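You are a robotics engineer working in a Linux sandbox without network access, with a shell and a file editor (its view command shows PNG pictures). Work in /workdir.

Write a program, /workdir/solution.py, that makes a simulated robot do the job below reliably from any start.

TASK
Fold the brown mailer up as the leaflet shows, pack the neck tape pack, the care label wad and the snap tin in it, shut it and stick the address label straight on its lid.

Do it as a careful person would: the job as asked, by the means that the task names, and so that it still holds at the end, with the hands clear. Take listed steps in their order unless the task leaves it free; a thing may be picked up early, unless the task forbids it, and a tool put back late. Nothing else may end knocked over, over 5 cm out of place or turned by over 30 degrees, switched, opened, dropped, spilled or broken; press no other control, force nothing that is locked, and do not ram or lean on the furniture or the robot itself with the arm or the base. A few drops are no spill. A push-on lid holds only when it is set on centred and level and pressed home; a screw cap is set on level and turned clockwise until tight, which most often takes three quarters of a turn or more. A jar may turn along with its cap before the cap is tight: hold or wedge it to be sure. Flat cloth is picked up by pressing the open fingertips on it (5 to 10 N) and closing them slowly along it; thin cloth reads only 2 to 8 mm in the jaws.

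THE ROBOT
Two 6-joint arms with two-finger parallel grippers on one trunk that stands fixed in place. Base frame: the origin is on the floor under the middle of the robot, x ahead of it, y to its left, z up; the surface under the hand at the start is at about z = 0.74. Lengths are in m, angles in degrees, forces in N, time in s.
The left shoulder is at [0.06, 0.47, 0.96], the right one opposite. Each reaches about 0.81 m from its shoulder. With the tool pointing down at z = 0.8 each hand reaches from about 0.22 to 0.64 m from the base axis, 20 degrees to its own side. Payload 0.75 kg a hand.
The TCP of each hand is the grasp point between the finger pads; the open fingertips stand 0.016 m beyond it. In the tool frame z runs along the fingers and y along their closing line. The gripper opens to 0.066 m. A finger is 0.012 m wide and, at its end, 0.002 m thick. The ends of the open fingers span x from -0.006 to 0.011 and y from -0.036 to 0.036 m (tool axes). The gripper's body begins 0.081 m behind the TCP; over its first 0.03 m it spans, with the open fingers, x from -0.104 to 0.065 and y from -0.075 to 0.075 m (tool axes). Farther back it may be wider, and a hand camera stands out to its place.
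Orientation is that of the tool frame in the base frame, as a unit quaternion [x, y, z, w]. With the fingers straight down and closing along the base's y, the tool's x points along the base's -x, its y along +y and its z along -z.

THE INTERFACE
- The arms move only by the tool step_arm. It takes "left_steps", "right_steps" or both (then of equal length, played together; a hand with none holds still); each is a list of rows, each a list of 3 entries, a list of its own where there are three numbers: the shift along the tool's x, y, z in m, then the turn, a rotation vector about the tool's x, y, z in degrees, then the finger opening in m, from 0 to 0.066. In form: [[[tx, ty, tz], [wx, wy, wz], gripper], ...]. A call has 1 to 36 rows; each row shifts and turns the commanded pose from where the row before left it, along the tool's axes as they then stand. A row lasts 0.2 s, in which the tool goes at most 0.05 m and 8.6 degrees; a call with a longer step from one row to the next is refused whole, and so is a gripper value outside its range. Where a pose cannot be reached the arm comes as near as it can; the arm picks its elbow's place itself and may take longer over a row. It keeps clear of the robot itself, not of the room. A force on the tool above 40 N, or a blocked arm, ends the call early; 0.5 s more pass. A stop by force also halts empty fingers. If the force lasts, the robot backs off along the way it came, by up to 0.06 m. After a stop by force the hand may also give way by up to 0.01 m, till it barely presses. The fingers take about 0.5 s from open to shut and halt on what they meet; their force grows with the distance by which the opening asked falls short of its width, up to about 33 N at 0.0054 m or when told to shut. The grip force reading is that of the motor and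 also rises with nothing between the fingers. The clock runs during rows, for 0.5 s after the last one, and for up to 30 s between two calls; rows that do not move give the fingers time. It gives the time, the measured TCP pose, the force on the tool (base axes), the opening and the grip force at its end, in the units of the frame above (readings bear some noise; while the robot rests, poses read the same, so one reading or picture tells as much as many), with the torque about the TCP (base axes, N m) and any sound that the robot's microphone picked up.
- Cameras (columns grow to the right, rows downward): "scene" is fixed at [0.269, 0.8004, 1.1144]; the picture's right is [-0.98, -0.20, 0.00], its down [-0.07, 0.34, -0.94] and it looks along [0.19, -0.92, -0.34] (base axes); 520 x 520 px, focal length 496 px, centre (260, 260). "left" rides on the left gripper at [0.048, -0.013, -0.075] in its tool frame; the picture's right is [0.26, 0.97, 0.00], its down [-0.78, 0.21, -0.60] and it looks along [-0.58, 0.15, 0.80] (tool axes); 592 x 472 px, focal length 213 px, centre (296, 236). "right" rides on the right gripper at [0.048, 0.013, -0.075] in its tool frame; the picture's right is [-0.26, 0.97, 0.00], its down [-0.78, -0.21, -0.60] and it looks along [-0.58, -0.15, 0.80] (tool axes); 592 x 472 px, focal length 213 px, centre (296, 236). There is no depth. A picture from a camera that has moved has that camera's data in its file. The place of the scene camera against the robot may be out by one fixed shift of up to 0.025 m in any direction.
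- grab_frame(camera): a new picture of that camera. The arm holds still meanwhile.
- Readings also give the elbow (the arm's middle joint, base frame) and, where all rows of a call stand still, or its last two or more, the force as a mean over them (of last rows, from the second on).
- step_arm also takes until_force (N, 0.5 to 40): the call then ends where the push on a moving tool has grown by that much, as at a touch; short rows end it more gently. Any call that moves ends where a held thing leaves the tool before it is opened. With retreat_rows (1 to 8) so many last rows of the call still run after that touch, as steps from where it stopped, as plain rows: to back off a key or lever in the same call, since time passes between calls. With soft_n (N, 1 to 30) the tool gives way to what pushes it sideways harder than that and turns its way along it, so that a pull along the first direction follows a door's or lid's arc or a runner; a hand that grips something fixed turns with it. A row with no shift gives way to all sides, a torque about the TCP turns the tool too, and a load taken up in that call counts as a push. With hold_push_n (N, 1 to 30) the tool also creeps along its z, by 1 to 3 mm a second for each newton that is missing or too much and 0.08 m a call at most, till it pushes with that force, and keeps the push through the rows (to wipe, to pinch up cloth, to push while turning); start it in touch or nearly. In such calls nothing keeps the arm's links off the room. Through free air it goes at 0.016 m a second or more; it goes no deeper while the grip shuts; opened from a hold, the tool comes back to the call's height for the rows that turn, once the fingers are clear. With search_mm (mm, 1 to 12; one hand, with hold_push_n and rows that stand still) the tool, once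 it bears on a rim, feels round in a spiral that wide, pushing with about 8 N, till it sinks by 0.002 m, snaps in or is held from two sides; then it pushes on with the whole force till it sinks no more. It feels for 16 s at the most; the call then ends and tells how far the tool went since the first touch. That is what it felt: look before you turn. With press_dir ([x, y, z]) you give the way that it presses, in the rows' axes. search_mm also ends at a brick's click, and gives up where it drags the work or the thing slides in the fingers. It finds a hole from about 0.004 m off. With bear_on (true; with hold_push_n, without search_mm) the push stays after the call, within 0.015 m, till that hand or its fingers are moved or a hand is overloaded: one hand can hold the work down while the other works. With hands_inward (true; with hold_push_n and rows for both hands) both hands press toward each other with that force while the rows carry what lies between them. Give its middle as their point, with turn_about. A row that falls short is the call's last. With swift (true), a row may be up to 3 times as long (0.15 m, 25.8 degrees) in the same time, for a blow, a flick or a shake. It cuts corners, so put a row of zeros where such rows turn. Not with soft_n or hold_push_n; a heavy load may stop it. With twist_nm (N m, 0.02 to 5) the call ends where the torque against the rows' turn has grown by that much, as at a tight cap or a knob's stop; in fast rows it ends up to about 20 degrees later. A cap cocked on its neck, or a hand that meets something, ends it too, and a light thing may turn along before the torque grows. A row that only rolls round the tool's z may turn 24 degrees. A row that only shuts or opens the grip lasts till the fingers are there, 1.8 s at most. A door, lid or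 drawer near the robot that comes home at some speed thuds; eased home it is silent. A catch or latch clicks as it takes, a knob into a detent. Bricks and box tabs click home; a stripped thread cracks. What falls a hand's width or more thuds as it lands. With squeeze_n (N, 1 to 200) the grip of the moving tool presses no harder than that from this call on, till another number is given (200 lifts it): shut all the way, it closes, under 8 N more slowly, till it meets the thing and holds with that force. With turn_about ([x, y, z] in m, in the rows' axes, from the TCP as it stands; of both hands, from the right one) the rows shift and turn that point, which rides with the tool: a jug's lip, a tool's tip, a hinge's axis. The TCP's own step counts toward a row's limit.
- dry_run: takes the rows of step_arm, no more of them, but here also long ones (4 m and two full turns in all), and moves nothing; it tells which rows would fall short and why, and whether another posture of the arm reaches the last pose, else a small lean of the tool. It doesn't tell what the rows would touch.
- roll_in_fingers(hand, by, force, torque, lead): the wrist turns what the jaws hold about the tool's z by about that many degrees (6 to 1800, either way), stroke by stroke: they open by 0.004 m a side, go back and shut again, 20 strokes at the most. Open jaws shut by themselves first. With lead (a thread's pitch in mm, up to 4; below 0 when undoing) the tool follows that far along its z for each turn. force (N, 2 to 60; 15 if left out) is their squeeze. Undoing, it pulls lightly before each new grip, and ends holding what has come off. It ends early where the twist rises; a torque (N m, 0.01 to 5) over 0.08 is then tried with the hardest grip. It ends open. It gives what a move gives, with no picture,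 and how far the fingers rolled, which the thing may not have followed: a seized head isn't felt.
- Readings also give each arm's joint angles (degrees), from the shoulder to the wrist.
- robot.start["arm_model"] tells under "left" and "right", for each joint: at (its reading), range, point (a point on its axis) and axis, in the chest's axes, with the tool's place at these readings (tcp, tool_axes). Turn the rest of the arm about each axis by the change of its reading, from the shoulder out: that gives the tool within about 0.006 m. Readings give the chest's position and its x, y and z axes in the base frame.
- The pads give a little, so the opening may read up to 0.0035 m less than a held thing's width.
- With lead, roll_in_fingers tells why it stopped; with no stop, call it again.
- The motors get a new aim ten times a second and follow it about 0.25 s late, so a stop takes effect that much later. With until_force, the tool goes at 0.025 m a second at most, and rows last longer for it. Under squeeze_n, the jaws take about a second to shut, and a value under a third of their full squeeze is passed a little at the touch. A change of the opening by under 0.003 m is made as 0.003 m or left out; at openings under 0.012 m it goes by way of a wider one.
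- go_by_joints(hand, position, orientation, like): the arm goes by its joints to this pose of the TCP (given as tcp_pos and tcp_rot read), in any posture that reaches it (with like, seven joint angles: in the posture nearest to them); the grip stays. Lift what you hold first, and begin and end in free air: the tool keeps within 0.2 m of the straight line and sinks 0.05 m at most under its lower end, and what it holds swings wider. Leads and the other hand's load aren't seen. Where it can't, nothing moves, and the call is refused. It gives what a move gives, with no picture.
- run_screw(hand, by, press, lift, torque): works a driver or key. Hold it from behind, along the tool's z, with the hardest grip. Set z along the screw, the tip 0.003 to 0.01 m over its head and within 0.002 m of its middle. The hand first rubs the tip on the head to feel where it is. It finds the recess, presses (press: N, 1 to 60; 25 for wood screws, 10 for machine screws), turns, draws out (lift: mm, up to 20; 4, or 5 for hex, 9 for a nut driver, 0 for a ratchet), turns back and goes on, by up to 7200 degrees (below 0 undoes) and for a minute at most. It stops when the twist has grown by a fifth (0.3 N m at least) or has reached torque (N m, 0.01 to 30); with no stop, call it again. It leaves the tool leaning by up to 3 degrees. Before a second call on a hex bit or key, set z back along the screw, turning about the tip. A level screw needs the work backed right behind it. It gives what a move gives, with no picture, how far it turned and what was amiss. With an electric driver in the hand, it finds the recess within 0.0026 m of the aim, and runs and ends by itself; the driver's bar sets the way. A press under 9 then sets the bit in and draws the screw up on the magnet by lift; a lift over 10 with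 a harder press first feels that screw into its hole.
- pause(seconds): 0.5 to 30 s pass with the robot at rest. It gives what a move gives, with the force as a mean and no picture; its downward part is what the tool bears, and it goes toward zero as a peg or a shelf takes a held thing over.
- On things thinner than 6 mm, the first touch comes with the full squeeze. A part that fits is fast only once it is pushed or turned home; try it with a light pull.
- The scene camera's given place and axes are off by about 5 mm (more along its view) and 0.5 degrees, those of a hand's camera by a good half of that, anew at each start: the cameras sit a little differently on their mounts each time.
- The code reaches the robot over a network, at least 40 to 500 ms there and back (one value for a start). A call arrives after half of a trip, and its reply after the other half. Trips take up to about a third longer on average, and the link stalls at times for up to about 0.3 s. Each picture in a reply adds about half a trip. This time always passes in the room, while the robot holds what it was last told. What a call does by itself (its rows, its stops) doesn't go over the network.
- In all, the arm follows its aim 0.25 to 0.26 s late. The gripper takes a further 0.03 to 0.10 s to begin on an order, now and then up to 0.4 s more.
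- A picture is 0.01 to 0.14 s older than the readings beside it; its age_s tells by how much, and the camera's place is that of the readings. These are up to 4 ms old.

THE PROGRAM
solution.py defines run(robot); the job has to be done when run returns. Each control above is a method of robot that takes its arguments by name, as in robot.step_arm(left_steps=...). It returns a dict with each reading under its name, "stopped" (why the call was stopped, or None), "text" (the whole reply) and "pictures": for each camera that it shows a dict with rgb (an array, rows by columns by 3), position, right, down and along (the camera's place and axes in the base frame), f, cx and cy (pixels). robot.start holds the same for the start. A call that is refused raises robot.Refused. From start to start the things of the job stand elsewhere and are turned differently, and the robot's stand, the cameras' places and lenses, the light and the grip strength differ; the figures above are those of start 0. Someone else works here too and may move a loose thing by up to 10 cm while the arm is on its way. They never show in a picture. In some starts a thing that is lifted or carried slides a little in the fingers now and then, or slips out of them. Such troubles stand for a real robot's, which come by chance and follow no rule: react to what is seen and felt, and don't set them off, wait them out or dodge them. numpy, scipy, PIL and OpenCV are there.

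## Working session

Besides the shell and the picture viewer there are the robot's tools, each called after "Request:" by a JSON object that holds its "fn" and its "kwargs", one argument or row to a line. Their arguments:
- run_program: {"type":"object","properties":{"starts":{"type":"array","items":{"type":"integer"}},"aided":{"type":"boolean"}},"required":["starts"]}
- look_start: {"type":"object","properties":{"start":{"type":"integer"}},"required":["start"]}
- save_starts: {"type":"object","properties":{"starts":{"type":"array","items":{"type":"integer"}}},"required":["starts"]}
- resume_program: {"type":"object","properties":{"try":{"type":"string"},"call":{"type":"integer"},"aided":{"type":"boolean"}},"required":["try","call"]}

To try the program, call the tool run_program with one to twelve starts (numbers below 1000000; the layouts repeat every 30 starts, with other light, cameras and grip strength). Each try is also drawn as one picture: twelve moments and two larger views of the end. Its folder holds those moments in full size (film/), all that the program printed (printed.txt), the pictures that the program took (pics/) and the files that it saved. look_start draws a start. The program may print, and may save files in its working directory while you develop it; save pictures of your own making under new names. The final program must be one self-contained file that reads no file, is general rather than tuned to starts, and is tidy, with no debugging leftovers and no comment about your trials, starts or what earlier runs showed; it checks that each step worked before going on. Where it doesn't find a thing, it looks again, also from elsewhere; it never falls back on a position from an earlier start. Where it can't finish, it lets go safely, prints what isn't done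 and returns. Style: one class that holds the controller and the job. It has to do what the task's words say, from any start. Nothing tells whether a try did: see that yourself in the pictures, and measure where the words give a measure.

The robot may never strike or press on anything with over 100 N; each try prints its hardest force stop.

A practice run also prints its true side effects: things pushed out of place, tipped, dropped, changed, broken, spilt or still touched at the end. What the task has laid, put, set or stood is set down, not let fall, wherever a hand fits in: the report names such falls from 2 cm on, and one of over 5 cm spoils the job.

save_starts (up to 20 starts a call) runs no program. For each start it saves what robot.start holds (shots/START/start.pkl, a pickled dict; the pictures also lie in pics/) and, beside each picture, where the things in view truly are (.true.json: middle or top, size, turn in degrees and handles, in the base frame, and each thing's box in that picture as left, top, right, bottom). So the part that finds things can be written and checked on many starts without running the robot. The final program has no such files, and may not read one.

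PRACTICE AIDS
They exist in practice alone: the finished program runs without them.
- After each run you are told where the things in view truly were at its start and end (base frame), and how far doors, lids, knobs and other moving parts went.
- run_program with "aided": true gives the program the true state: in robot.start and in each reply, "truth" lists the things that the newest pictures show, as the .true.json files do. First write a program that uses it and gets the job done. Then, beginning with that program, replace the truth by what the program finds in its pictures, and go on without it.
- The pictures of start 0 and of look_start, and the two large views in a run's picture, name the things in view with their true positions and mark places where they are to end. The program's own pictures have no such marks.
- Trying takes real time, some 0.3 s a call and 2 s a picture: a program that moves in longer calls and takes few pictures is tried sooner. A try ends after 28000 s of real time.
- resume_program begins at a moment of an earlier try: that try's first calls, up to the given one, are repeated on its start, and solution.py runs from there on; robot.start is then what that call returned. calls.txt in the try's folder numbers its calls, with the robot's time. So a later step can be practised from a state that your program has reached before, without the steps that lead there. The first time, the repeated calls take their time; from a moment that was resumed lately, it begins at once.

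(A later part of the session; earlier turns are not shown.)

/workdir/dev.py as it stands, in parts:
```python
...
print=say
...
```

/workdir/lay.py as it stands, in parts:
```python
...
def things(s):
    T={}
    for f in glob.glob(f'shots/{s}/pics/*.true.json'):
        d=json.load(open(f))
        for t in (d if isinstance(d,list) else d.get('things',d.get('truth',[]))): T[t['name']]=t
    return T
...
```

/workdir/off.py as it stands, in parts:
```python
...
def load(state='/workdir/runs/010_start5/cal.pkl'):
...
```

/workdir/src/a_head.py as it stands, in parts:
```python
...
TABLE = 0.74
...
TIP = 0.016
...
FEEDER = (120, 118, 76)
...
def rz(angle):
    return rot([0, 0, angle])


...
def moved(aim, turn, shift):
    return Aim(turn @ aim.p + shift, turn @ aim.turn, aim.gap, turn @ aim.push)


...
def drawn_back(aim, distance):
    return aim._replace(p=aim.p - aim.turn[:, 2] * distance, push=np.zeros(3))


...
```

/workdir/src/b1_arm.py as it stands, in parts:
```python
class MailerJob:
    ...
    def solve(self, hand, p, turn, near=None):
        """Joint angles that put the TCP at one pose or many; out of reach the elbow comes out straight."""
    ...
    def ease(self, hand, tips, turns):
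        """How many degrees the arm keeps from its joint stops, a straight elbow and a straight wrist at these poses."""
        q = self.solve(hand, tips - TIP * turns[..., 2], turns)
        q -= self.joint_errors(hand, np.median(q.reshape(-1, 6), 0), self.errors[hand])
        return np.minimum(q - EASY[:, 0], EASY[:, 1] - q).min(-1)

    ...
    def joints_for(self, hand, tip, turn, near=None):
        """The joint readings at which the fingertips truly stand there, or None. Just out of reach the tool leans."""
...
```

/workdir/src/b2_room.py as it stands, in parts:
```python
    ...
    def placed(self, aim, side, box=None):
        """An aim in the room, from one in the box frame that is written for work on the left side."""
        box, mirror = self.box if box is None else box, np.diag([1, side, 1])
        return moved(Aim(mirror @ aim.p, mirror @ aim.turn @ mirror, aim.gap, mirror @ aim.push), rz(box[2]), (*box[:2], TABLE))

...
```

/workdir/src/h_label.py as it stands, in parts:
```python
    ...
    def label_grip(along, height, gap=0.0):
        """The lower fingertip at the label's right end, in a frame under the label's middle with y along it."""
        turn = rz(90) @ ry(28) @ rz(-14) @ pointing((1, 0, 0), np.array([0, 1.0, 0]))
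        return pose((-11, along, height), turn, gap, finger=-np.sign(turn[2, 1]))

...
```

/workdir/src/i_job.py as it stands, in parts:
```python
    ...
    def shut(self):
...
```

```bash
cd /workdir && cat src/c_see.py src/c_things.py
```

```text
    # ---------------------------------------------------------------- the mailer's shape

    def prepare_model(self):
        """Sample points along all panel edges, and a map of which panel covers each place of the blank."""
        self.cover = np.zeros((1000, 1000), np.uint8)
        points, normals, owners = [], [], []
        outlines = [(i, panel.outline, 1) for i, panel in enumerate(PANELS.values())] + [(0, s, -1) for s in SLOTS]
        for index, outline, way in outlines:
            corners = np.round((outline[:, ::-1] * 2000 + (500, 300)) * 16).astype(np.int32)
            cv2.fillPoly(self.cover, [corners], index + 1 if way > 0 else 0, shift=4)
            way *= np.sign(cv2.contourArea(outline.astype(np.float32), True))
            for a, b in zip(outline, np.roll(outline, -1, 0)):
                length = np.linalg.norm(b - a)
                if length > 0.006:
                    along = (b - a) / length
                    for x in np.linspace(0.002, length - 0.002, int(length / 0.003)):
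                        points.append([*(a + along * x), CARD / 2])
                        normals.append([way * along[1], -way * along[0], 0])
                        owners.append(index)
        self.edge = (np.array(points), np.array(normals), np.array(owners))
        cells = np.argwhere(self.cover[::14, ::14]) * 14
        inside = np.c_[(cells - (300, 500)) / 2000, np.full(len(cells), CARD / 2)]
        self.face = (np.vstack([inside, points[::2]]), np.r_[self.cover[tuple(cells.T)] - 1, owners[::2]])

    @staticmethod
    def folded(angles, box=None):
        """For each panel the rotation and shift that take the flat blank's points to the box frame (or the room)."""
        frames = {}
        for name, panel in PANELS.items():
            if panel.parent is None:
                tilt, heel = ry(angles.get("floor", 0.0)), PANELS["back"].hinge
                shift = heel - tilt @ heel + UP * angles.get("lift", 0.0) / 1000
                frames[name] = (tilt, shift) if box is None else (rz(box[2]) @ tilt, rz(box[2]) @ shift + (*box[:2], TABLE))
                continue
            turn, shift = frames[panel.parent]
            fold = rot(np.array([panel.out[1], -panel.out[0], 0]) * angles.get(name, 0.0))
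            frames[name] = (turn @ fold, shift + turn @ (panel.hinge - fold @ panel.hinge))
        return frames

    def depth_of_card(self, frames, eye, rays):
        """How far along each ray the nearest panel lies (inf where there is none), and which it is."""
        nearest, which = np.full(len(rays), np.inf), np.full(len(rays), -1)
        for index, (turn, shift) in enumerate(frames.values()):
            start, way = turn.T @ (eye - shift), rays @ turn
            for height in (0.0, CARD):
                reach = (height - start[2]) / np.where(abs(way[:, 2]) < 1e-6, 1e-6, way[:, 2])
                cell = np.clip((start[:2] + way[:, :2] * reach[:, None]) * 2000 + (300.5, 500.5), 0, 999).astype(int)
                hit = (self.cover[cell[:, 0], cell[:, 1]] == index + 1) & (reach > 0) & (reach < nearest)
                nearest[hit], which[hit] = reach[hit], index
        return nearest, which

    def to_box(self, point):
        return (point - np.array([*self.box[:2], TABLE])) @ rz(self.box[2])

    # ---------------------------------------------------------------- pictures

    @staticmethod
    def given_axes(picture):
        return Rotation.from_matrix(np.stack([picture[k] for k in ("right", "down", "along")], 1)).as_matrix()

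    def camera_pose(self, view, errors=None):
        hand = view["camera"]
        if hand == "scene":  #D
            return view["position"], self.given_axes(view)  #D
        errors = self.errors[hand] if errors is None else errors
        p, turn = self.true_pose(hand, view["q"], errors)
        place, axes = self.mount[hand]
        return p + turn @ (place + errors[12:15]), turn @ rot(errors[15:18]) @ axes

    def look(self, camera):
        """A new picture with the camera's true pose and the layers that the fits need."""
        view = dict(self.robot.grab_frame(camera=camera)["pictures"][camera], camera=camera)
        if camera in HANDS:
            place, axes = self.mount[camera]
            turn = self.given_axes(view) @ axes.T
            view["q"] = self.solve(camera, view["position"] - turn @ place, turn, self.joints(camera))
            view["gap"] = self.reading[f"{camera}_finger_gap"]
        view["pose"] = self.camera_pose(view)
        return self.with_layers(view)

    @staticmethod
    def with_layers(view):
        rgb = cv2.GaussianBlur(view["rgb"].astype(np.float32), (0, 0), 0.7)
        dark = cv2.morphologyEx((rgb.max(-1) < 60).astype(np.uint8), cv2.MORPH_OPEN, np.ones((7, 7), np.uint8))
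        view.update(blue=rgb[..., 2], brown=(rgb[..., 0] - rgb[..., 2]) / (rgb.sum(-1) + 30),
                    dark=cv2.dilate(dark, np.ones((7, 7), np.uint8)))
        grey = np.percentile(view["brown"][view["dark"] == 0], 15) if (view["dark"] == 0).any() else 0.0
        view["card"] = np.clip((view["brown"] - grey - 0.085) / 0.03, -1, 1) * (view["dark"] == 0)
        return view

    @staticmethod
    def project(view, points, pose=None):
        """Pixels (column, row) and depth of points in the room."""
        eye, axes = pose or view["pose"]
        local = (points - eye) @ axes
        pixels = view["f"] * local[..., :2] / np.maximum(local[..., 2:], 1e-3) + (view["cx"] - 0.5, view["cy"] - 0.5)
        return pixels, local[..., 2]

    @staticmethod
    def rays(view, pixels, pose=None):
        flat = (np.asarray(pixels, float) - (view["cx"] - 0.5, view["cy"] - 0.5)) / view["f"]
        return unit(np.concatenate([flat, np.ones_like(flat[..., :1])], -1) @ (pose or view["pose"])[1].T)

    @staticmethod
    def sample(layer, pixels, order=1):
        return map_coordinates(layer, [pixels[..., 1], pixels[..., 0]], order=order, mode="nearest")

    def in_sight(self, view, pixels, depth, margin=3):
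        rows, columns = view["dark"].shape
        return (depth > 0.02) & np.all((pixels > margin) & (pixels < (columns - margin - 1, rows - margin - 1)), -1)

    def place_points(self, frames, points, owners):
        turns, shifts = (np.array(part) for part in zip(*frames.values()))
        return np.einsum("nij,nj->ni", turns[owners], points) + shifts[owners]

    def match_outline(self, view, frames, radius, pose=None):
        """Finds the card's outline against its background within so many pixels of where the model has it."""
        pose = pose or view["pose"]
        points, normals, owners = self.edge

        def seen(flat):
            return self.project(view, self.place_points(frames, flat, owners), pose)

        pixels, depth = seen(points)
        across = unit(seen(points + np.cross(normals, UP) * 1e-4)[0] - pixels)[:, ::-1] * (-1, 1)
        across *= np.sign(((seen(points + normals * 1e-4)[0] - pixels) * across).sum(1))[:, None]
        points = points + np.sign(((seen(points + UP * 1e-4)[0] - pixels) * across).sum(1))[:, None] * UP * CARD / 2
        pixels, depth = seen(points)
        keep = self.in_sight(view, pixels, depth)
        for gap in (1.2, 3.0):
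            beside = self.rays(view, pixels + across * gap, pose)
            keep &= np.isinf(self.depth_of_card(frames, pose[0], beside)[0])
        points, owners, pixels, across = points[keep], owners[keep], pixels[keep], across[keep]
        steps = np.arange(-radius - 3, radius + 3.01, 0.5)
        line = pixels[:, None] + across[:, None] * steps[:, None]
        blue, brown, dark = self.sample(view["blue"], line), self.sample(view["brown"], line), self.sample(view["dark"], line, 0)
        slope, steps = blue[:, 7:-5] - blue[:, 5:-7], steps[6:-6]
        fading = np.maximum(brown[:, :-12] - brown[:, 12:], brown[:, 2:-10] - brown[:, 8:-4])
        score = slope * (fading > 0.04) * (dark[:, 6:-6] == 0) * (1 - 0.3 * abs(steps) / radius)
        each, best = np.arange(len(score)), score.argmax(1)
        found = (score[each, best] > 4) & (best > 0) & (best < len(steps) - 1)
        best = np.clip(best, 1, len(steps) - 2)
        a, b, c = (slope[each, best + k] for k in (-1, 0, 1))
        offset = steps[best] + 0.5 * np.clip(0.5 * (a - c) / np.minimum(a - 2 * b + c, -1e-6), -1, 1)
        share = found.sum() / (10 + (dark.max(1) == 0).sum())
        return points[found], owners[found], (pixels + across * offset[:, None])[found], across[found], share

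    @staticmethod
    def adjust(misfit, x, spread, noise=None, rounds=3, prior=None):
        """Gauss-Newton with a prior; with a noise level the misfits are weighed robustly. Gives x and its information."""
        prior = np.zeros(len(x)) if prior is None else prior
        for _ in range(rounds):
            r = misfit(x)
            slopes = np.stack([(misfit(x + step) - r) / 0.01 for step in np.diag(spread * 0.01)], 1)
            weight = np.ones(len(r)) if noise is None else 1 / (1 + (r / noise) ** 2) / (2 * noise) ** 2
            information = slopes.T @ (slopes * weight[:, None]) + np.eye(len(x))
            x = x - spread * np.linalg.solve(information, slopes.T @ (weight * r) + (x - prior) / spread)
        return x, information / np.outer(spread, spread)

    @staticmethod
    def climb(score, x, steps):
        """The nearby x with the best score, found by ever smaller steps."""
        best = score(x)
        for scale in (1, 0.5, 0.25):
            for _ in range(12):
                tried = x + np.vstack([np.diag(steps), -np.diag(steps)]) * scale
                scores = [score(y) for y in tried]
                if max(scores) <= best:
                    break
                x, best = tried[np.argmax(scores)], max(scores)
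        return x

    def fit_camera(self, view, roughly):
        """The camera's pose as the mailer's outline tells it, with its information, or None."""
        frames, (eye, axes) = self.folded(self.angles, self.box), self.camera_pose(view)
        spread = np.repeat((0.01, 3.0), 3)

        def at(y):
            return eye + y[:3], rot(y[3:]) @ axes

        x = np.zeros(6)
        if roughly:
            x = self.climb(lambda y: self.agreement([{**view, "pose": at(y)}], self.angles, self.box)
                           - 150 * ((y / spread) ** 2).sum(), x, spread * 0.7)
        for radius in (14, 9, 6, 4, 3, 2):
            points, owners, pixels, across, share = self.match_outline(view, frames, radius, at(x))
            if len(points) < 60:
                return None
            placed = self.place_points(frames, points, owners)

            def misfit(y):
                return ((self.project(view, placed, at(y))[0] - pixels) * across).sum(1)

            x, information = self.adjust(misfit, x, spread, radius / 4, 4)
        view["share"] = share, np.median(abs(misfit(x)))  #D
        return (*at(x), information) if share > 0.65 and np.median(abs(misfit(x))) < 0.5 else None

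    def fit_mailer(self, views, names=(), radii=(20, 12, 6, 3, 2)):
        """Refines the mailer's place and the named folds from its outline. Returns how much of the outline fits."""
        start = np.r_[self.box, [self.angles[n] for n in names]]
        spread = np.r_[0.004, 0.004, 1.6, np.full(len(names), 10.0)]
        x = start.copy()

        def frames_at(y):
            return self.folded({**self.angles, **dict(zip(names, y[3:]))}, y[:3])

        for radius in radii:
            matches = [self.match_outline(view, frames_at(x), radius) for view in views]

            def misfit(y):
                frames = frames_at(y)
                return np.concatenate([((self.project(view, self.place_points(frames, points, owners))[0] - pixels)
                                        * across).sum(1) for view, (points, owners, pixels, across, _) in zip(views, matches)])

            x = self.adjust(misfit, x, spread, max(radius / 4, 0.7), prior=start)[0]
        self.box = x[:3]
        self.angles.update(zip(names, x[3:]))
        return max(match[-1] for match in matches)

    def silhouette(self, view, frames, names=PANELS):
        """Which pixels these panels cover."""
        eye, axes = view["pose"]
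        mask = np.zeros(view["dark"].shape, np.uint8)
        for name in names:
            turn, shift = frames[name]
            outline = PANELS[name].outline
            local = (np.c_[outline, np.full(len(outline), CARD / 2)] @ turn.T + shift - eye) @ axes
            corners = []
            for a, b in zip(local, np.roll(local, -1, 0)):
                if a[2] > NEAR:
                    corners.append(a)
                if (a[2] > NEAR) != (b[2] > NEAR):
                    corners.append(a + (b - a) * (NEAR - a[2]) / (b[2] - a[2]))
            if corners:
                corners = np.array(corners)
                pixels = view["f"] * corners[:, :2] / corners[:, 2:] + (view["cx"] - 0.5, view["cy"] - 0.5)
                cv2.fillPoly(mask, [np.round(pixels * 4).astype(np.int32)], 1, shift=2)
        return mask

    def agreement(self, views, angles, box):
        """Brown pixels less other pixels under the mailer's silhouette."""
        frames = self.folded(angles, box)
        return sum(float(view["card"][self.silhouette(view, frames) > 0].sum()) for view in views)

    def seek_mailer(self, views):
        """Rough place of the mailer from its silhouette, when it is not where it was."""
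        def score(box):
            return self.agreement(views, self.angles, box)

        grid = np.stack(np.meshgrid(*[np.arange(-2, 3)] * 3), -1).reshape(-1, 3) * (0.045, 0.045, 15)
        best = sorted(self.box + grid, key=score)[-4:]
        self.box = max((self.climb(score, box, (0.02, 0.02, 7)) for box in best), key=score)

    def scan_folds(self, views, ranges, step=5.0):
        """Rough folds from the silhouette: each named fold is tried over its range, twice round."""
        for name, (low, high) in list(ranges.items()) * min(2, len(ranges)):
            tried = np.arange(low, high + step / 2, step)
            scores = np.array([self.agreement(views, {**self.angles, name: angle}, self.box) for angle in tried])
            self.angles[name] = tried[np.argmax(scores - 3 * abs(tried - self.angles.get(name, 0.0)))]

    # ---------------------------------------------------------------- finding the blank and calibrating on it

    def top_view(self, view, layer, corner, size, cell, height):
        """A layer of the picture as seen from above on a level plane, and where it is in sight."""
        x, y = np.meshgrid(corner[0] + cell * np.arange(size[0]), corner[1] + cell * np.arange(size[1]), indexing="ij")
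        pixels, depth = self.project(view, np.stack([x, y, np.full_like(x, height)], -1))
        maps = np.clip(pixels, -10, 2000).astype(np.float32)
        return cv2.remap(layer, maps, None, cv2.INTER_LINEAR), self.in_sight(view, pixels, depth)

    def find_blank(self, views):
        """Rough place of the flat blank: where its shape covers the most brown and the least of the table."""
        corner, cell, evidence = np.array([-0.2, -0.8]), 0.004, np.zeros((320, 400), np.float32)
        for view in views:
            brown, seen = self.top_view(view, view["brown"], corner, evidence.shape, cell, TABLE + CARD)
            seen &= self.top_view(view, view["dark"], corner, evidence.shape, cell, TABLE + CARD)[0] == 0
            if seen[80:220, 100:300].sum() > 500:
                low, high = np.percentile(brown[80:220, 100:300][seen[80:220, 100:300]], (15, 97))
                evidence += seen * np.clip((brown - (low + high) / 2) / max(high - low, 0.05) * 4, -1, 1)
        best = (-np.inf,)
        for yaw in range(-180, 180, 3):
            shape = np.zeros((161, 161), np.float32)
            for panel in PANELS.values():
                cv2.fillPoly(shape, [np.round((panel.outline @ rz(yaw)[:2, :2].T / cell + 80)[:, ::-1]).astype(np.int32)], 1)
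            shape = 2 * shape - cv2.dilate(shape, np.ones((9, 9), np.uint8))
            _, score, _, (column, row) = cv2.minMaxLoc(cv2.matchTemplate(evidence, shape, cv2.TM_CCORR))
            best = max(best, (score / (shape > 0).sum(), *(corner + cell * (np.array([row, column]) + 80)), yaw))
        self.box = np.array(best[1:])
        return best[0] > 0.6

    def sight_on_blank(self, view, roughly):
        """Notes with the picture where the camera stood against the blank."""
        fit = self.fit_camera(view, roughly)
        if fit is None:
            return False
        back = np.kron(np.eye(2), rz(-self.box[2]))
        doubt = back @ np.linalg.inv(fit[2]) @ back.T + np.diag([0.0003] * 3 + [0.06] * 3) ** 2
        view["sighting"] = (self.to_box(fit[0]), rz(-self.box[2]) @ fit[1], np.linalg.inv(np.linalg.cholesky(doubt)))
        return True

    def calibrate(self, views):
        """Solves for both arms' errors and the blank's place from the sightings. Returns each one's misfit."""
        n = len(ARM_SPREAD)
        known = {}

        def misfit(x):
            parts = []
            for index, view in enumerate(views):
                errors = x[:n] if view["camera"] == "left" else x[n:2 * n]
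                key = (index, errors.tobytes())
                if key not in known:
                    known[key] = self.camera_pose(view, errors)
                eye, axes = known[key]
                place, turn, weight = view["sighting"]
                back = rz(-x[-1])
                skew = np.degrees(cv2.Rodrigues(back @ axes @ turn.T)[0].ravel())
                parts.append(weight @ np.r_[back @ (eye - (*x[-3:-1], TABLE)) - place, skew])
            return np.concatenate(parts)

        x = np.r_[self.errors["left"], self.errors["right"], self.box]
        spread = np.r_[ARM_SPREAD, ARM_SPREAD, 0.05, 0.05, 10]
        x = self.adjust(misfit, x, spread, rounds=2, prior=np.r_[np.zeros(2 * n), self.box])[0]
        self.errors, self.box = {"left": x[:n], "right": x[n:2 * n]}, x[-3:]
        for h in HANDS:
            p, turn = self.true_pose(h, self.planned[h])
            self.aim[h] = self.aim[h]._replace(p=p + TIP * turn[:, 2], turn=turn)
        return np.linalg.norm(misfit(x).reshape(-1, 6), axis=1)


    # ---------------------------------------------------------------- finding the loose things

    @staticmethod
    def table_colour(view):
        """The colour of the bare table, which fills the near part of a picture from above."""
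        pixels = view["rgb"][:150][view["card"][:150] < -0.9]
        return np.median(pixels[pixels.sum(1) >= np.median(pixels.sum(1))], 0)

    def hidden(self, view, height):
        """Which pixels the camera's own fingers cover, or card that stands higher than this."""
        rows, columns = view["dark"].shape
        rays = self.rays(view, np.stack(np.meshgrid(np.arange(2, columns, 4), np.arange(2, rows, 4)), -1))
        depth = self.depth_of_card(self.folded(self.angles, self.box), view["pose"][0], rays.reshape(-1, 3))[0]
        covered = view["pose"][0][2] + np.minimum(depth.reshape(rays.shape[:2]), 9) * np.minimum(rays[..., 2], -0.1) > height
        mask = cv2.resize(covered.astype(np.uint8), (columns, rows), interpolation=cv2.INTER_NEAREST)
        for side in (-1, 1):
            finger = (FINGER + (0, view["gap"] / 2, TIP)) * (1, side, 1)
            pixels, depth = self.project(view, finger, self.mount[view["camera"]])
            cv2.fillConvexPoly(mask, cv2.convexHull(np.round(pixels[depth > 0.004]).astype(np.int32)), 1)
        return cv2.dilate(mask, np.ones((15, 15), np.uint8))

    def tint(self, view, colour):
        """How much of a colour each pixel has, with the print on things closed over."""
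        rgb = cv2.GaussianBlur(view["rgb"].astype(np.float32), (0, 0), 0.7) / self.white[view["camera"]].astype(np.float32)
        red, green, blue = np.moveaxis(rgb / (rgb.sum(-1, keepdims=True) + 0.3), -1, 0)
        layer = {"blue": np.clip((blue - red) / 0.25, 0, 1),
                 "olive": np.clip(np.minimum((green - blue - 0.02) / 0.05, (green - red + 0.025) / 0.035), 0, 1),
                 "any": np.clip(abs(red - blue) / 0.08, 0, 1) * (self.silhouette(view, self.folded(self.angles, self.box)) == 0),
                 "white": rgb.min(-1)}[colour]
        return cv2.morphologyEx(layer, cv2.MORPH_CLOSE, np.ones((5, 5), np.uint8))

    def ground(self, name, place):
        """How high over the table a thing stands at this place."""
        in_box = np.all(abs(self.to_box(np.r_[place[:2], 0])[:2]) < (0.056, 0.09))
        if name == "label":
            return LID_TOP if in_box else FEEDER[2] / 1000
        if in_box:
            return CARD
        board, size = self.places.get("board"), np.array(THINGS["board"].size) / 1000
        on_board = name != "board" and board is not None and np.all(abs((place - board) @ rz(board[2]))[:2] < size[:2] / 2)
        return size[2] * on_board

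    @staticmethod
    def solid(name, place, ground=0.0, sides=False):
        """Points that span a thing's top, or its top and sides."""
        length, width, height = THINGS[name].size
        round_it = np.arange(0, 360, 20)
        rim = np.c_[cos(round_it), sin(round_it)] if length == width else np.array([(1, 1), (1, -1), (-1, -1), (-1, 1)])
        rim = (rim * (length, width) / 2000) @ rz(place[2])[:2, :2].T + place[:2]
        return np.vstack([np.c_[rim, np.full(len(rim), TABLE + ground + level / 1000)] for level in (height, 0)[:1 + sides]])

    def contrast(self, view, layer, hidden, points, reach):
        """How much a layer falls off across the outline of these points, all round; nan where it is out of sight."""
        pixels, depth = self.project(view, points)
        hull = cv2.convexHull(np.clip(pixels, -2000, 2000).astype(np.float32))[:, 0]
        hull = np.vstack([hull, hull[:1]])
        run = np.r_[0, np.cumsum(np.linalg.norm(np.diff(hull, axis=0), axis=1))]
        ends = np.stack([np.interp(np.linspace(0, run[-1], 81), run, hull[:, i]) for i in (0, 1)], -1)
        middles, outward = (ends[1:] + ends[:-1]) / 2, unit(np.diff(ends, axis=0))[:, ::-1] * (reach, -reach)
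        inside, outside = (self.sample(layer, middles + way * outward) for way in (-1, 1))
        seen = self.in_sight(view, middles, depth.min()) & (self.sample(hidden, middles, 0) == 0)
        return np.where(seen, (inside - outside) / np.maximum(inside, 0.6), np.nan)

    def candidates(self, views, layers, name, middle, radius):
        """The few places within a radius where, seen from above, a thing's shape stands out best."""
        cell, (length, width, height) = 0.003, THINGS[name].size
        half = int(np.hypot(length, width) / 2000 / cell) + 5
        count = int(radius / cell) + half
        grid = (middle[:2] - count * cell, (2 * count + 1,) * 2, cell, TABLE + self.ground(name, middle) + height / 1000)
        total, weight = np.zeros((2, *grid[1]), np.float32)
        for view, (layer, hidden) in zip(views, layers):
            top, seen = self.top_view(view, layer, *grid)
            seen &= self.top_view(view, hidden, *grid)[0] == 0
            total, weight = total + top * seen, weight + seen
        mean, seen, found = total / np.maximum(weight, 1), np.minimum(weight, 1), []
        for yaw in range(0, 180 if length != width else 1, 10):
            shape = np.zeros((2 * half + 1,) * 2, np.float32)
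            rim = self.solid(name, np.array([0, 0, yaw]))[:, 1::-1] / cell + half
            cv2.fillConvexPoly(shape, cv2.convexHull(np.round(rim).astype(np.int32)), 1)
            ring = cv2.dilate(shape, np.ones((7, 7), np.uint8)) - shape
            inside, around, shown, shown_around = (cv2.matchTemplate(top, mask / mask.sum(), cv2.TM_CCORR)
                                                   for top in (mean, seen) for mask in (shape, ring))
            score = inside - shown * around / (shown_around + 0.01)
            for _ in range(3):
                _, best, _, (column, row) = cv2.minMaxLoc(score)
                found.append((best, np.r_[grid[0] + cell * (np.array([row, column]) + half), yaw]))
                cv2.circle(score, (column, row), 12, -1, -1)
        kept = []
        for _, place in sorted(found, key=lambda candidate: -candidate[0]):
            if all(np.linalg.norm((place - other)[:2]) > 0.03 for other in kept):
                kept.append(place)
        return kept[:4]

    def find(self, views, name, middle, radius):
        """Where a thing lies, as x, y and yaw, or None. Its sides may be in shade and show no colour."""
        (_, _, height), colour = THINGS[name]
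        above = TABLE + self.ground(name, middle) + height / 1000 + 0.015
        layers = [(self.tint(view, colour), self.hidden(view, above)) for view in views]

        def contrasts(place, ground, sides, reach):
            points = self.solid(name, place, ground, sides)
            return np.concatenate([self.contrast(view, *layer, points, reach) for view, layer in zip(views, layers)])

        fits = []
        for place, sides in product(self.candidates(views, layers, name, np.array(middle, float), radius),
                                    {False, colour != "white"}):
            for reach in (5.0, 2.5, 1.5):
                ground = self.ground(name, place)
                place = self.climb(lambda x: np.nansum(np.tanh(2 * contrasts(x, ground, sides, reach))), place,
                                   np.array([0.001, 0.001, 1.5]) * reach)
            edges = contrasts(place, ground, sides, 2.0)
            fits.append(((edges > (0.1 if colour == "white" else 0.3)).sum() / max(np.isfinite(edges).sum(), 50), place))
        share, place = max(fits, key=lambda fit: fit[0])
        self.shares = sorted(round(float(fit[0]), 2) for fit in fits)[::-1]  #D
        self.found(views, name, place, share)  #D
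        return np.r_[place[:2], wrap(place[2] + 90, 180) - 90] if share > 0.75 else None
```

```bash
cd /workdir && cat src/b2_room.py src/d_job.py && sed -n 1,140p src/e_fold.py
```

```text
    # ---------------------------------------------------------------- clearances

    def placed(self, aim, side, box=None):
        """An aim in the room, from one in the box frame that is written for work on the left side."""
        box, mirror = self.box if box is None else box, np.diag([1, side, 1])
        return moved(Aim(mirror @ aim.p, mirror @ aim.turn @ mirror, aim.gap, mirror @ aim.push), rz(box[2]), (*box[:2], TABLE))

    def play(self, hand, *aims, **options):
        """Takes a hand through aims in the box frame; they are written for the left hand and mirrored for the right."""
        return self.move({hand: [self.placed(aim, SIDE[hand]) for aim in aims]}, **options)

    def play_both(self, left, right, **options):
        return self.move({h: [self.placed(aim, SIDE[h]) for aim in aims] for h, aims in zip(HANDS, (left, right))},
                         **options)

    def press_on(self, hand, aim, force=14, above=0.06):
        """Brings the fingers down on card at the aim's height and leaves them pressing. Returns the aim that they press at."""
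        aim = shifted(aim, UP * (aim.p[2] - self.hull(aim, FINGER)[:, 2].min()))
        self.reach(hand, drawn_back(aim, above))
        self.play(hand, shifted(aim, UP * 0.004), speed=0.08)
        self.play(hand, pushing(aim, 0, 0, -force), speed=0.02, free=False, wait=1)
        self.relax(hand)
        return pushing(aim, 0, 0, -force)

    def let_up(self, *hands, back=0.06):
        self.move({h: pushing(shifted(self.aim[h], UP * 0.006), 0, 0, 0) for h in hands}, speed=0.02, free=False)
        self.move({h: drawn_back(self.aim[h], back) for h in hands})

    def riding(self, aim, panel, angles):
        """Where an aim on the flat blank goes with its panel."""
        return moved(aim, *self.folded(angles)[panel])

    def on_panel(self, hand, panel):
        """The aim on the flat blank that the hand has now, if it rides with this panel."""
        turn, shift = self.folded(self.angles, self.box)[panel]
        return self.placed(moved(self.aim[hand], turn.T, -turn.T @ shift - UP * TABLE), SIDE[hand], np.zeros(3))

    @staticmethod
    def hull(aim, fingers=FINGER[FINGER[:, 2] < -0.025], body=GRIPPER_BODY):
        """Points on the gripper's hull, all but the ends of the fingers."""
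        fingers = fingers + (0, aim.gap / 2, 0)
        return aim.p + np.vstack([fingers, fingers * (1, -1, 1), body]) @ aim.turn.T

    def card_points(self, angles, box=None):
        """Points all over the mailer when it is folded so."""
        return self.place_points(self.folded(angles, box), *self.face)

    def map_room(self):
        """Notes how far each place over the table is from the things that stand on it."""
        blocks = [(place, np.add(THINGS[name].size, (0, 0, 1000 * self.ground(name, place)))) for name, place in self.places.items()]
        if "label" in self.places:
            label = self.places["label"]
            blocks.append((label + rz(label[2])[:, 1] * FEEDER_BEHIND, FEEDER))
        x, y, z = (MAP_CORNER[i] + MAP_CELL * np.arange(MAP_CELLS[i]) for i in range(3))
        spots = np.stack(np.meshgrid(x, y, indexing="ij"), -1)
        heights = np.where(spots[..., 0] < PLINTH[0], PLINTH[1], 0.0)
        heights[(spots[..., 0] > LEAFLET[0]) & (abs(spots[..., 1]) < LEAFLET[1])] = np.inf
        heights[(spots[..., 0] > SUNDRIES[0]) & (spots[..., 1] < SUNDRIES[1])] = SUNDRIES[2]
        for place, size in blocks:
            inside = np.all(abs((spots - place[:2]) @ rz(place[2])[:2, :2]) < np.array(size[:2]) / 2000 + MAP_CELL / 2, -1)
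            heights[inside] = np.maximum(heights[inside], TABLE + size[2] / 1000 + MAP_CELL / 2)
        free = z > heights[..., None]
        self.distances = (distance_transform_edt(free) - distance_transform_edt(~free)) * MAP_CELL

    def clearance(self, points):
        """How far these points are from the things around the mailer; less than nothing inside them."""
        return map_coordinates(self.distances, np.moveaxis((points - MAP_CORNER) / MAP_CELL, -1, 0), order=1, mode="nearest")

    def comfort(self, hand, *aims):
        """The least margin that the arm has at these aims: degrees for its joints, millimetres for its gripper."""
        return min(min(self.ease(hand, aim.p, aim.turn), 1000 * self.clearance(self.hull(aim)).min()) for aim in aims)

    def rehearse(self, stage):
        """Goes through a stage in thought. Gives the hands' aims in the box frame, and those at things elsewhere."""
        double, back = copy.copy(self), rz(-self.box[2])
        double.box, double.angles, double.rehearsal, double.elsewhere = np.zeros(3), dict(self.angles), [], []
        double.way_back = {}
        double.aim = {h: moved(aim, back, -back @ (*self.box[:2], 0)) for h, aim in self.aim.items()}
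        stage(double)
        return double.rehearsal, double.elsewhere

    def best_place(self, stage):
        """Where the mailer should lie for a stage: within easy reach, clear of all else, and near to where it is."""
        (aims, elsewhere), whole = self.rehearse(stage), self.card_points(self.angles, np.zeros(3))
        grid = np.meshgrid(np.arange(0.26, 0.401, 0.01), np.arange(-0.16, 0.261, 0.02), np.arange(-45, 46, 5))
        places = np.vstack([self.box, np.stack(grid, -1).reshape(-1, 3)])
        card = thinned(whole)
        margins = {"card": 1000 * self.clearance(spread_out(card, places)).min(1)}
        keep = margins["card"] >= min(0, margins["card"][0])
        places, margins["card"] = places[keep], margins["card"][keep]
        ways = [self.clearance(spread_out(card, self.box + t * (places - self.box))).min(1) for t in (0.2, 0.4, 0.6, 0.8)]
        margins["way"] = 1000 * np.min(ways, 0) + max(12, 12 - margins["card"][0])
        if elsewhere:
            gripper = cKDTree(np.vstack([self.hull(aim, FINGER[::3]) for aim in elsewhere]))
            spare = gripper.query(spread_out(thinned(whole, 0.025, np.inf), places), distance_upper_bound=0.06)[0]
            margins["spare"] = 1000 * spare.min(1, initial=0.06) - 20
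        for hand in {hand for hand, _ in aims}:
            own = [aim for h, aim in aims if h == hand]
            hull = thinned(np.vstack([self.hull(aim, FINGER[::3]) for aim in own]))
            margins[f"{hand} room"] = 1000 * self.clearance(spread_out(hull, places)).min(1, initial=0.1)
            turns = Rotation.from_euler("z", places[:, 2:], degrees=True).as_matrix()[:, None] @ [aim.turn for aim in own]
            tips = spread_out(np.array([aim.p for aim in own]), places)
            margins[f"{hand} ease"] = self.ease(hand, tips.reshape(-1, 3), turns.reshape(-1, 3, 3)).reshape(len(places), -1).min(1)
        cost = np.exp(-np.array(list(margins.values())) / 6).sum(0) + np.linalg.norm((places - self.box) * (1, 1, 0.003), axis=1)
        best = np.argmin(cost + 0.25 * (np.arange(len(cost)) > 0))
        self.margins = {k: int(v[best]) for k, v in margins.items()}  #D
        return places[best] if best else self.box

    def way_to(self, goal):
        """Places for the mailer to slide through to a goal, in a bow if it would else brush something."""
        card, t = thinned(self.card_points(self.angles, np.zeros(3)), 0.006), np.linspace(0, 1, 17)[1:, None]

        def way(bow):
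            return self.box + t * (goal - self.box) + np.sqrt(4 * t * (1 - t)) * bow * (0.001, 0.001, 0.5)

        def cost(bow):
            return np.exp(-self.clearance(spread_out(card, way(bow))).min(1) / 0.005).mean() + np.linalg.norm(bow) / 400

        return way(min(map(np.array, product((0, -10, 10, -20, 20), repeat=3)), key=cost))

    def travel(self, hand, goal, speed=0.24, wait=0):
        """Goes to an aim in free air by turning the joints, swerving toward the resting place as far as needed."""
        if self.rehearsal is not None:
            self.aim[hand] = goal
            return self.move({hand: goal})
        if hand in self.adrift:
            with suppress(self.robot.Refused):
                self.pin_command(hand, *self.command[hand], self.planned[hand])
        rest = self.rest_aim(hand)
        first, last, home = self.planned[hand], *(self.joints_for(hand, aim.p, aim.turn) for aim in (goal, rest))
        self.check(last is not None, f"the {hand} hand cannot reach {np.round(goal.p, 3)}")
        things = cKDTree(np.vstack([self.card_points(self.angles, self.box), self.hull(self.aim[OTHER[hand]])]))

        def room(aim):
            hull = self.hull(aim, FINGER[::3])
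            return min(things.query(hull, distance_upper_bound=0.04)[0].min(), self.clearance(hull).min() + 0.005,
                       hull[:, 2].min() - TABLE, 0.03)

        routes = []
        for pull in (0.0, 0.2, 0.4, 0.7, 1.0):
            corners = [first, *(q + pull * (home - q) * (1, 1, 1, 1, 1, 0.5) for q in (first, last)), last]
            aims = []
            for a, b in zip(corners, corners[1:]):
                for q in np.linspace(a, b, int(np.ceil(max(abs(b - a) / (4, 4, 5, 7, 7, 7.5)))) + 1)[1:]:
                    p, turn = self.true_pose(hand, q)
                    aims.append(Aim(p + TIP * turn[:, 2], turn, goal.gap))
            routes.append((min(map(room, aims + [goal])), -pull, aims + [goal]))
            if routes[-1][0] > min(room(goal), room(self.aim[hand])) - 0.003:
                break
        return self.move({hand: max(routes, key=lambda route: route[:2])[2]}, speed=speed, spin=42, wait=wait)

    def reach(self, hand, aim, **options):
        return self.travel(hand, self.placed(aim, SIDE[hand]), **options)

    def rest_aim(self, hand):
        return Aim(np.array([0.33, SIDE[hand] * 0.36, 0.98]), facing(-SIDE[hand] * 40), OPEN)

    def sight_blank(self, hand):
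        """Pictures of the blank in many postures of the arm."""
        side, views = SIDE[hand], []
        for u, v, w, heading, lean, roll in SIGHTINGS:
            aims = [self.placed(pose((u, v, w), facing(-heading, lean + more, roll)), side) for more in range(0, 41, 8)]
            aim = next((aim for aim in aims if self.comfort(hand, aim) > 3), None)
            if aim:
                self.travel(hand, aim, speed=0.18, wait=1)
                views.append(self.look(hand))
        self.move({hand: self.aim[hand]._replace(p=np.r_[self.aim[hand].p[:2], 0.93])}, speed=0.2)
        self.retire(hand)
        return views

    def survey(self):
        """Finds the blank, and uses its known shape to learn where the hands and cameras truly are."""
        for x, lean in ((0.33, -8), (0.35, 0), (0.31, -12)):
            self.errors = {h: np.zeros(len(ARM_SPREAD)) for h in HANDS}
            for hand in sorted(HANDS, key=lambda h: -SIDE[h] * self.aim[h].p[1]):
                self.jump(hand, np.array([x, SIDE[hand] * 0.2, 1.0]), facing(-SIDE[hand] * 25, lean))
            self.move({h: self.aim[h]._replace(gap=0.0) for h in HANDS}, wait=2)
            if not self.find_blank([self.look(h) for h in HANDS]):
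                continue
            self.move({h: self.rest_aim(h) for h in HANDS}, speed=0.2)
            views = self.sight_blank("left") + self.sight_blank("right")
            for roughly in (True, False):
                sightings = [view for view in views if self.sight_on_blank(view, roughly)]
                misfits = self.calibrate(sightings) if sightings else None
            self.say("calibrated", len(sightings), np.round(misfits, 1), self.box * (1000, 1000, 1))  #D
            if min(sum(view["camera"] == h for view in sightings) for h in HANDS) >= 5 and misfits.max() < 5:
                return
        raise Setback("the flat mailer was not found")

    def seek(self, hand, *names):
        """Finds these things, looking from as many places as it takes. Returns those that it does not find."""
        missing = list(names)
        for x, y, heading in LOOKOUTS:
            aim = Aim(np.array([x, SIDE[hand] * y, 1.0]), facing(SIDE[hand] * heading, 26), OPEN)
            self.travel(hand, aim)
            view = self.look(hand)
            self.white.setdefault(hand, self.table_colour(view))
            for name in list(missing):
                place = self.find([view], name, aim.p + 0.25 * aim.turn[:, 2] - 0.04 * rz(SIDE[hand] * heading)[:, 0], 0.22)
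                if place is not None:
                    self.places[name] = place
                    missing.remove(name)
            if not missing:
                break
        self.map_room()
        return missing

    def locate(self, hand, *names):
        missing = self.seek(hand, *names)
        self.check(not missing, f"not found: {', '.join(missing)}")

    def spot(self, hand, name):
        """Looks whether a thing is still about where it was. Returns how far it has gone, or inf."""
        place = self.find([self.look(hand)], name, self.places[name], 0.11)
        if place is None:
            return np.inf
        before, self.places[name] = self.places[name], place
        turned = 0 if name == "snap tin" else wrap(place[2] - before[2], 180)
        return np.linalg.norm(np.r_[(place - before)[:2], turned / 2000])

    # ---------------------------------------------------------------- small skills

    def stand_by(self, hand, higher=0):
        self.reach(hand, pose((-20, 190, 170 + higher), facing(-75, 42 - higher / 8), 66))

    def retire(self, hand):
        self.travel(hand, self.rest_aim(hand))

    def glance(self, cameras, ranges=None, **options):
        """Updates the mailer's place, and the folds that have a range, from these cameras. Returns whether it could."""
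        if self.rehearsal is not None:
            return True
        views, box, angles = [self.look(camera) for camera in cameras], self.box, dict(self.angles)
        for seek in (False, True)[:len(cameras)]:
            if seek:
                self.seek_mailer(views)
            self.scan_folds(views, ranges or {})
            share = self.fit_mailer(views, list(ranges or {}), **options)
            self.seen(views, ranges, share)  #D
            if share > 0.45:
                return True
            self.box, self.angles = box, dict(angles)
        return False

    def observe(self, ranges=None):
        """Looks at the mailer from both sides, and if need be again from higher up."""
        for higher in (0, 60):
            for hand in HANDS:
                self.stand_by(hand, higher)
            if self.glance(HANDS, ranges):
                return
        raise Setback("the mailer is not as it should be")

    def wait(self, seconds):
        if self.rehearsal is None:
            self.reading = self.robot.pause(seconds=seconds)

    def check(self, done, trouble):
        if not done and self.rehearsal is None:
            raise Setback(trouble)

    def pinch(self, hand, what):
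        """Shuts the fingers on one layer of card."""
        gap = self.grip(hand, 0, squeeze_n=200)
        self.say("pinch", what, gap)  #D
        self.check(1.2 < gap < 6, f"the {hand} hand missed the {what}")

    def hold_floor(self, hand, u=-20, v=25, gap=50):
        return self.press_on(hand, pose((u, v, 3), facing(-90, 22), gap))

    def shift(self, goal):
        """Slides the mailer to a new place, and looks where it has got to."""
        self.say("shift", self.box * (1000, 1000, 1), goal * (1000, 1000, 1), "bow", (self.way_to(goal)[7] - (self.box + goal) / 2) * (1000, 1000, 1))  #D
        if self.angles["front"] < 45:
            self.drag_blank(self.way_to(goal))
        else:
            self.draw_by_wall(self.way_to(goal))
        self.observe()

    def easiest(self, hand, aims, way):
        """The aim in the box frame that suits the hand best, with the mailer here and along its way."""
        scores = [self.comfort(hand, *(self.placed(aim, SIDE[hand], box) for box in (self.box, *way[::-8]))) for aim in aims]
        best = int(np.argmax(np.minimum(scores, 18)))
        return scores[best], hand, aims[best]

    def drag_blank(self, way):
        """Slides the flat blank under the fingertips of both hands."""
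        aims = [pose((u, v, 3), facing(heading, lean)) for v in (130, 78) for u in (0, 35, -35)
                for heading in (-50, -70, -30) for lean in (20, 30)]
        paths = {}
        for hand in HANDS:
            hold = self.press_on(hand, self.easiest(hand, aims, way)[2], 10)
            path = [self.placed(hold, SIDE[hand], box) for box in (self.box, *way[1::2])]
            paths[hand] = [pushing(b, *2.7 * unit(b.p - a.p)[:2], -10) for a, b in zip(path, path[1:])]
        self.move(paths, speed=0.05, spin=12, free=False, wait=2, gently=True)
        self.box = way[-1]
        self.let_up(*HANDS)

    def draw_by_wall(self, way):
        """Slides the mailer by its standing front wall."""
        aims = [self.riding(pose((-102, v, 1.5), pointing((cos(lean), -sin(lean), 0), np.array([0, 1.0, 0])), 40),
                            "front", self.angles) for v in (0, 20, 40) for lean in (15, 25, 35)]
        _, hand, hold = max((self.easiest(hand, aims, way) for hand in HANDS), key=lambda choice: choice[0])
        self.retire(OTHER[hand])
        self.reach(hand, drawn_back(hold, 0.05))
        self.play(hand, hold, speed=0.06)
        self.pinch(hand, "front wall")
        self.slide([hand], way)
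        self.leave_wall(hand)

    def pry(self, hand, flap, u, edge, hinge, turn):
        """Sets the outer fingertip on the table beside a flap, pushes into its edge and swings it up till it stays ajar."""
        def at(v, w, inward=0.0, down=0.0, slope=0.0):
            return pose((u, v, w), turn, 40, (0, -inward * cos(slope), -inward * sin(slope) - down), finger=1)

        def arc(angle, inward=9.0, down=0.0, radius=edge - hinge - 1.2):
            return at(hinge + radius * cos(angle), table + radius * sin(angle), inward, down, angle)

        for beside in (3, 4, 5, 3, 6):
            self.reach(hand, at(edge + 7, 45))
            self.check(self.glance([hand], radii=(10, 6, 3, 2)), "the mailer is not where it was")
            self.play(hand, at(edge + beside, 7), speed=0.06)
            self.settle(hand)
            self.play(hand, at(edge + beside, 2), at(edge + beside, 2, down=6), speed=0.02, free=False, wait=1)
            tip, axes = self.tip(hand)
            table = 1000 * (tip[2] + SIDE[hand] * axes[2, 1] * 0.02 - TABLE)
            self.play(hand, arc(0, 6, 6.5), arc(0, 8, 3), arc(0), speed=0.02, free=False, gently=True)
            self.play(hand, arc(3), *map(arc, np.linspace(10, 62, 6)), speed=0.05, free=False)
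            self.play(hand, arc(57, 0, 0, edge - hinge + 20), speed=0.05, free=False)
            self.angles[flap] = 20
            self.glance([hand], {flap: (20, 20)})
            if self.angles[flap] > 10:
                return
        raise Setback(f"the {flap} flap did not lift")

    def crease(self, hand, press, reached, angle):
        """Bears down on a wall ever harder till it lies at the angle, and gives the crease time to set."""
        for force in np.arange(9, 28, 1.5):
            self.play(hand, press(min(angle, 128 + 1.8 * force), force), speed=0.03, free=False, wait=4)
            self.say("crease", force, reached(), self.force(hand))  #D
            if reached() > angle - 1.5 or np.linalg.norm(self.reading[f"{hand}_wrist_force"]) > 32:
                break
        self.play(hand, press(angle, force / 2), speed=0.03, free=False)
        self.wait(10)

    # ---------------------------------------------------------------- front and back walls

    def lift_wing(self):
        self.press_on("right", pose((165, 30, 3), facing(-55, 33)), 15)
        self.pry("left", "left wing", 183, 136.3, 81.6, ry(-8) @ facing(-90, 14, -90))
        self.let_up("right")

    def on_lid(self, back, gap=0.0, **angles):
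        """The left hand's pinch on the lid's edge, with the back wall at this angle."""
        return self.riding(self.lid_pinch._replace(gap=gap / 1000), "lid", {"back": back, **angles})

    def raise_lid(self):
        """Pinches the lifted wing and raises the lid by it until it stays up."""
        def on_wing(back, lid, wing, gap=0.0, twist=0):
```

```bash
cd /workdir && cat off.py; sed -n '/MARK shut/,$p' runs/108_start40/out.txt | cut -c1-220; cat > lab_reach.py <<'P'
from off import *
import numpy as np
g,j=load('runs/108_start40/shut.pkl')
globals().update({k:v for k,v in g.items() if not k.startswith('__')})
np.set_printoptions(precision=1,suppress=True,linewidth=200)
print(j.places, j.box)
def at(place,*stage): return moved(j.label_grip(*stage), rz(place[2]+90), (*place[:2], TABLE+FEEDER[2]/1000))
pl=j.places['label']
under=at(pl,-30,-13,28)
for n,a in [('back60',drawn_back(under,0.06)),('back25',drawn_back(under,0.025)),('under',under),('pinch',at(pl,-26.5,7,7)),('up',at(pl,-10,70)),('over',j.placed(j.label_grip(-17,135),1)),('lay',j.placed(j.label_grip(-27,73),1))]:
    q=j.solve('right',a.p-TIP*a.turn[:,2],a.turn); print(n,a.p*1000,q,j.ease('right',a.p,a.turn), j.joints_for('right',a.p,a.turn))
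P
python3 lab_reach.py; python3 - <<'P'
import lay
for s in range(20):
    try:
        t=lay.things(s); k=[k for k in t if 'label' in k and 'wad' not in k]
        print(s,[(x,t[x]['centre'],t[x]['yaw']) for x in k])
    except Exception as e: print(s,e)
P
```

```text
import glob,pickle,numpy as np,os
os.makedirs('/tmp/off',exist_ok=True)
def load(state='/workdir/runs/010_start5/cal.pkl'):
    g={}
    src=''.join(open(f).read() for f in sorted(glob.glob('/workdir/src/*.py'))+['/workdir/dev.py']); g['SRC']=src
    src=src.replace("open('moves.pkl'","open('/tmp/off/moves.pkl'").replace("open('trace.txt'","open('/tmp/off/trace.txt'").replace("open('out.txt','w')","__import__('sys').stdout")
    exec(compile(src,'sol','exec'),g)
    class R: start={}; Refused=Exception
    return g,g['Dev'](R(),state)


def check(g,j,tag,aims,angles={}):
    from scipy.spatial.distance import cdist
    C=j.card_points(angles,j.box); names=list(g['PANELS']); P={}; o=tag+': '
    for h,a in aims.items():
        pts=j.hull(a); P[h]=pts; d=cdist(pts,C).min(0)
        near=sorted(((d[j.face[1]==i].min(),n) for i,n in enumerate(names)))[:3]
        q=j.joints_for(h,a.p,a.turn)
        o+=f"{h[0]} q={None if q is None else np.round(q).astype(int)} ease={j.comfort(h,a):.0f} low={1000*(pts[:,2].min()-0.74):.0f} "+' '.join(f'{k}:{v*1000:.0f}' for v,k in near if v<0.02)+' | '
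    if len(P)==2: o+=f"hands {1000*cdist(*P.values()).min():.0f}"
    print(o)
def show(b,n=5):
    print(len(b))
    for x in b[:n]: print('   ',round(x[1]*1000),round(x[2]),np.array(x[3])*1000,x[4:7])
MARK shut call 603 t 1168.7
[605] find label [1.0, 0.63] [ 390.6 -220.3   57.6] err [ 4.6 -5.3 -1.4] (0.816, 0, 0)
ERROR Setback('the right hand cannot reach [ 0.4 -0.2  0.8]') run:2125 > nextstep:2124 > go:2107 > label:1963 > fetch_label:1861 > peel_label:1831 > move:409 > rows_to:373
{'board': array([  0.5,   0.3, -43. ]), 'label': array([   0.4,   -0.2, -122.4])} [0.4 0.1 8.3]
back60 [ 329.5 -269.1  842.7] [ 30.   12.4 163.2 167.7  58.6 -96.3] 4.209638365473154 [ 30.3  12.5 163.3 168.8  58.6 -93.4]
back25 [ 352.8 -248.3  826.7] [ 32.1  18.9 156.7 169.9  58.7 -96.5] 2.048403778671485 [ 32.4  19.  156.9 171.   58.7 -93.6]
under [ 369.4 -233.5  815.4] [ 33.2  23.  152.  170.9  58.  -96.4] 0.9865890798823784 None
pinch [ 368.6 -234.7  826.1] [ 33.   19.8 152.7 170.5  55.5 -95.9] 1.4374160009546983 [ 33.3  19.9 152.8 171.6  55.5 -93. ]
up [ 376.6 -222.2  886. ] [ 34.7   4.1 150.3 169.6  37.6 -92.3] 2.3517750232611263 [ 35.    4.2 150.4 170.8  37.6 -89.5]
over [349.   42.6 875. ] [ 50.7  30.9 104.3 114.7  31.2 -51.4] 23.276368257425528 [ 51.   31.1 104.5 115.7  31.2 -48.4]
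lay [350.4  32.7 813. ] [ 49.6  39.  105.4 125.3  36.4 -65.1] 28.44735303134462 [ 50.   39.2 105.5 126.3  36.3 -62.1]
0 [('address label', [0.372, -0.342, 0.816], -75.0)]
1 [('address label', [0.401, -0.204, 0.816], -92.0)]
2 [('address label', [0.348, -0.357, 0.816], -80.0)]
3 [('address label', [0.362, -0.22, 0.816], -67.0)]
4 [('address label', [0.371, -0.257, 0.816], -78.0)]
5 [('address label', [0.355, -0.283, 0.816], -94.0)]
6 [('address label', [0.4, -0.252, 0.816], -110.0)]
7 [('address label', [0.393, -0.32, 0.816], -108.0)]
8 [('address label', [0.412, -0.296, 0.816], -70.0)]
9 [('address label', [0.415, -0.206, 0.816], -69.0)]
10 [('address label', [0.386, -0.215, 0.816], -121.0)]
11 [('address label', [0.352, -0.208, 0.816], -97.0), ('label feeder', [0.412, -0.216, 0.777], -97.0)]
12 [('address label', [0.374, -0.208, 0.816], -57.0)]
13 [('address label', [0.369, -0.339, 0.816], -97.0)]
14 [('address label', [0.407, -0.193, 0.816], -117.0)]
15 [('address label', [0.349, -0.234, 0.816], -76.0)]
16 [('address label', [0.39, -0.349, 0.816], -82.0)]
17 [('address label', [0.364, -0.214, 0.816], -67.0)]
18 [('address label', [0.387, -0.246, 0.816], -109.0)]
19 [('address label', [0.358, -0.248, 0.816], -108.0)]
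```

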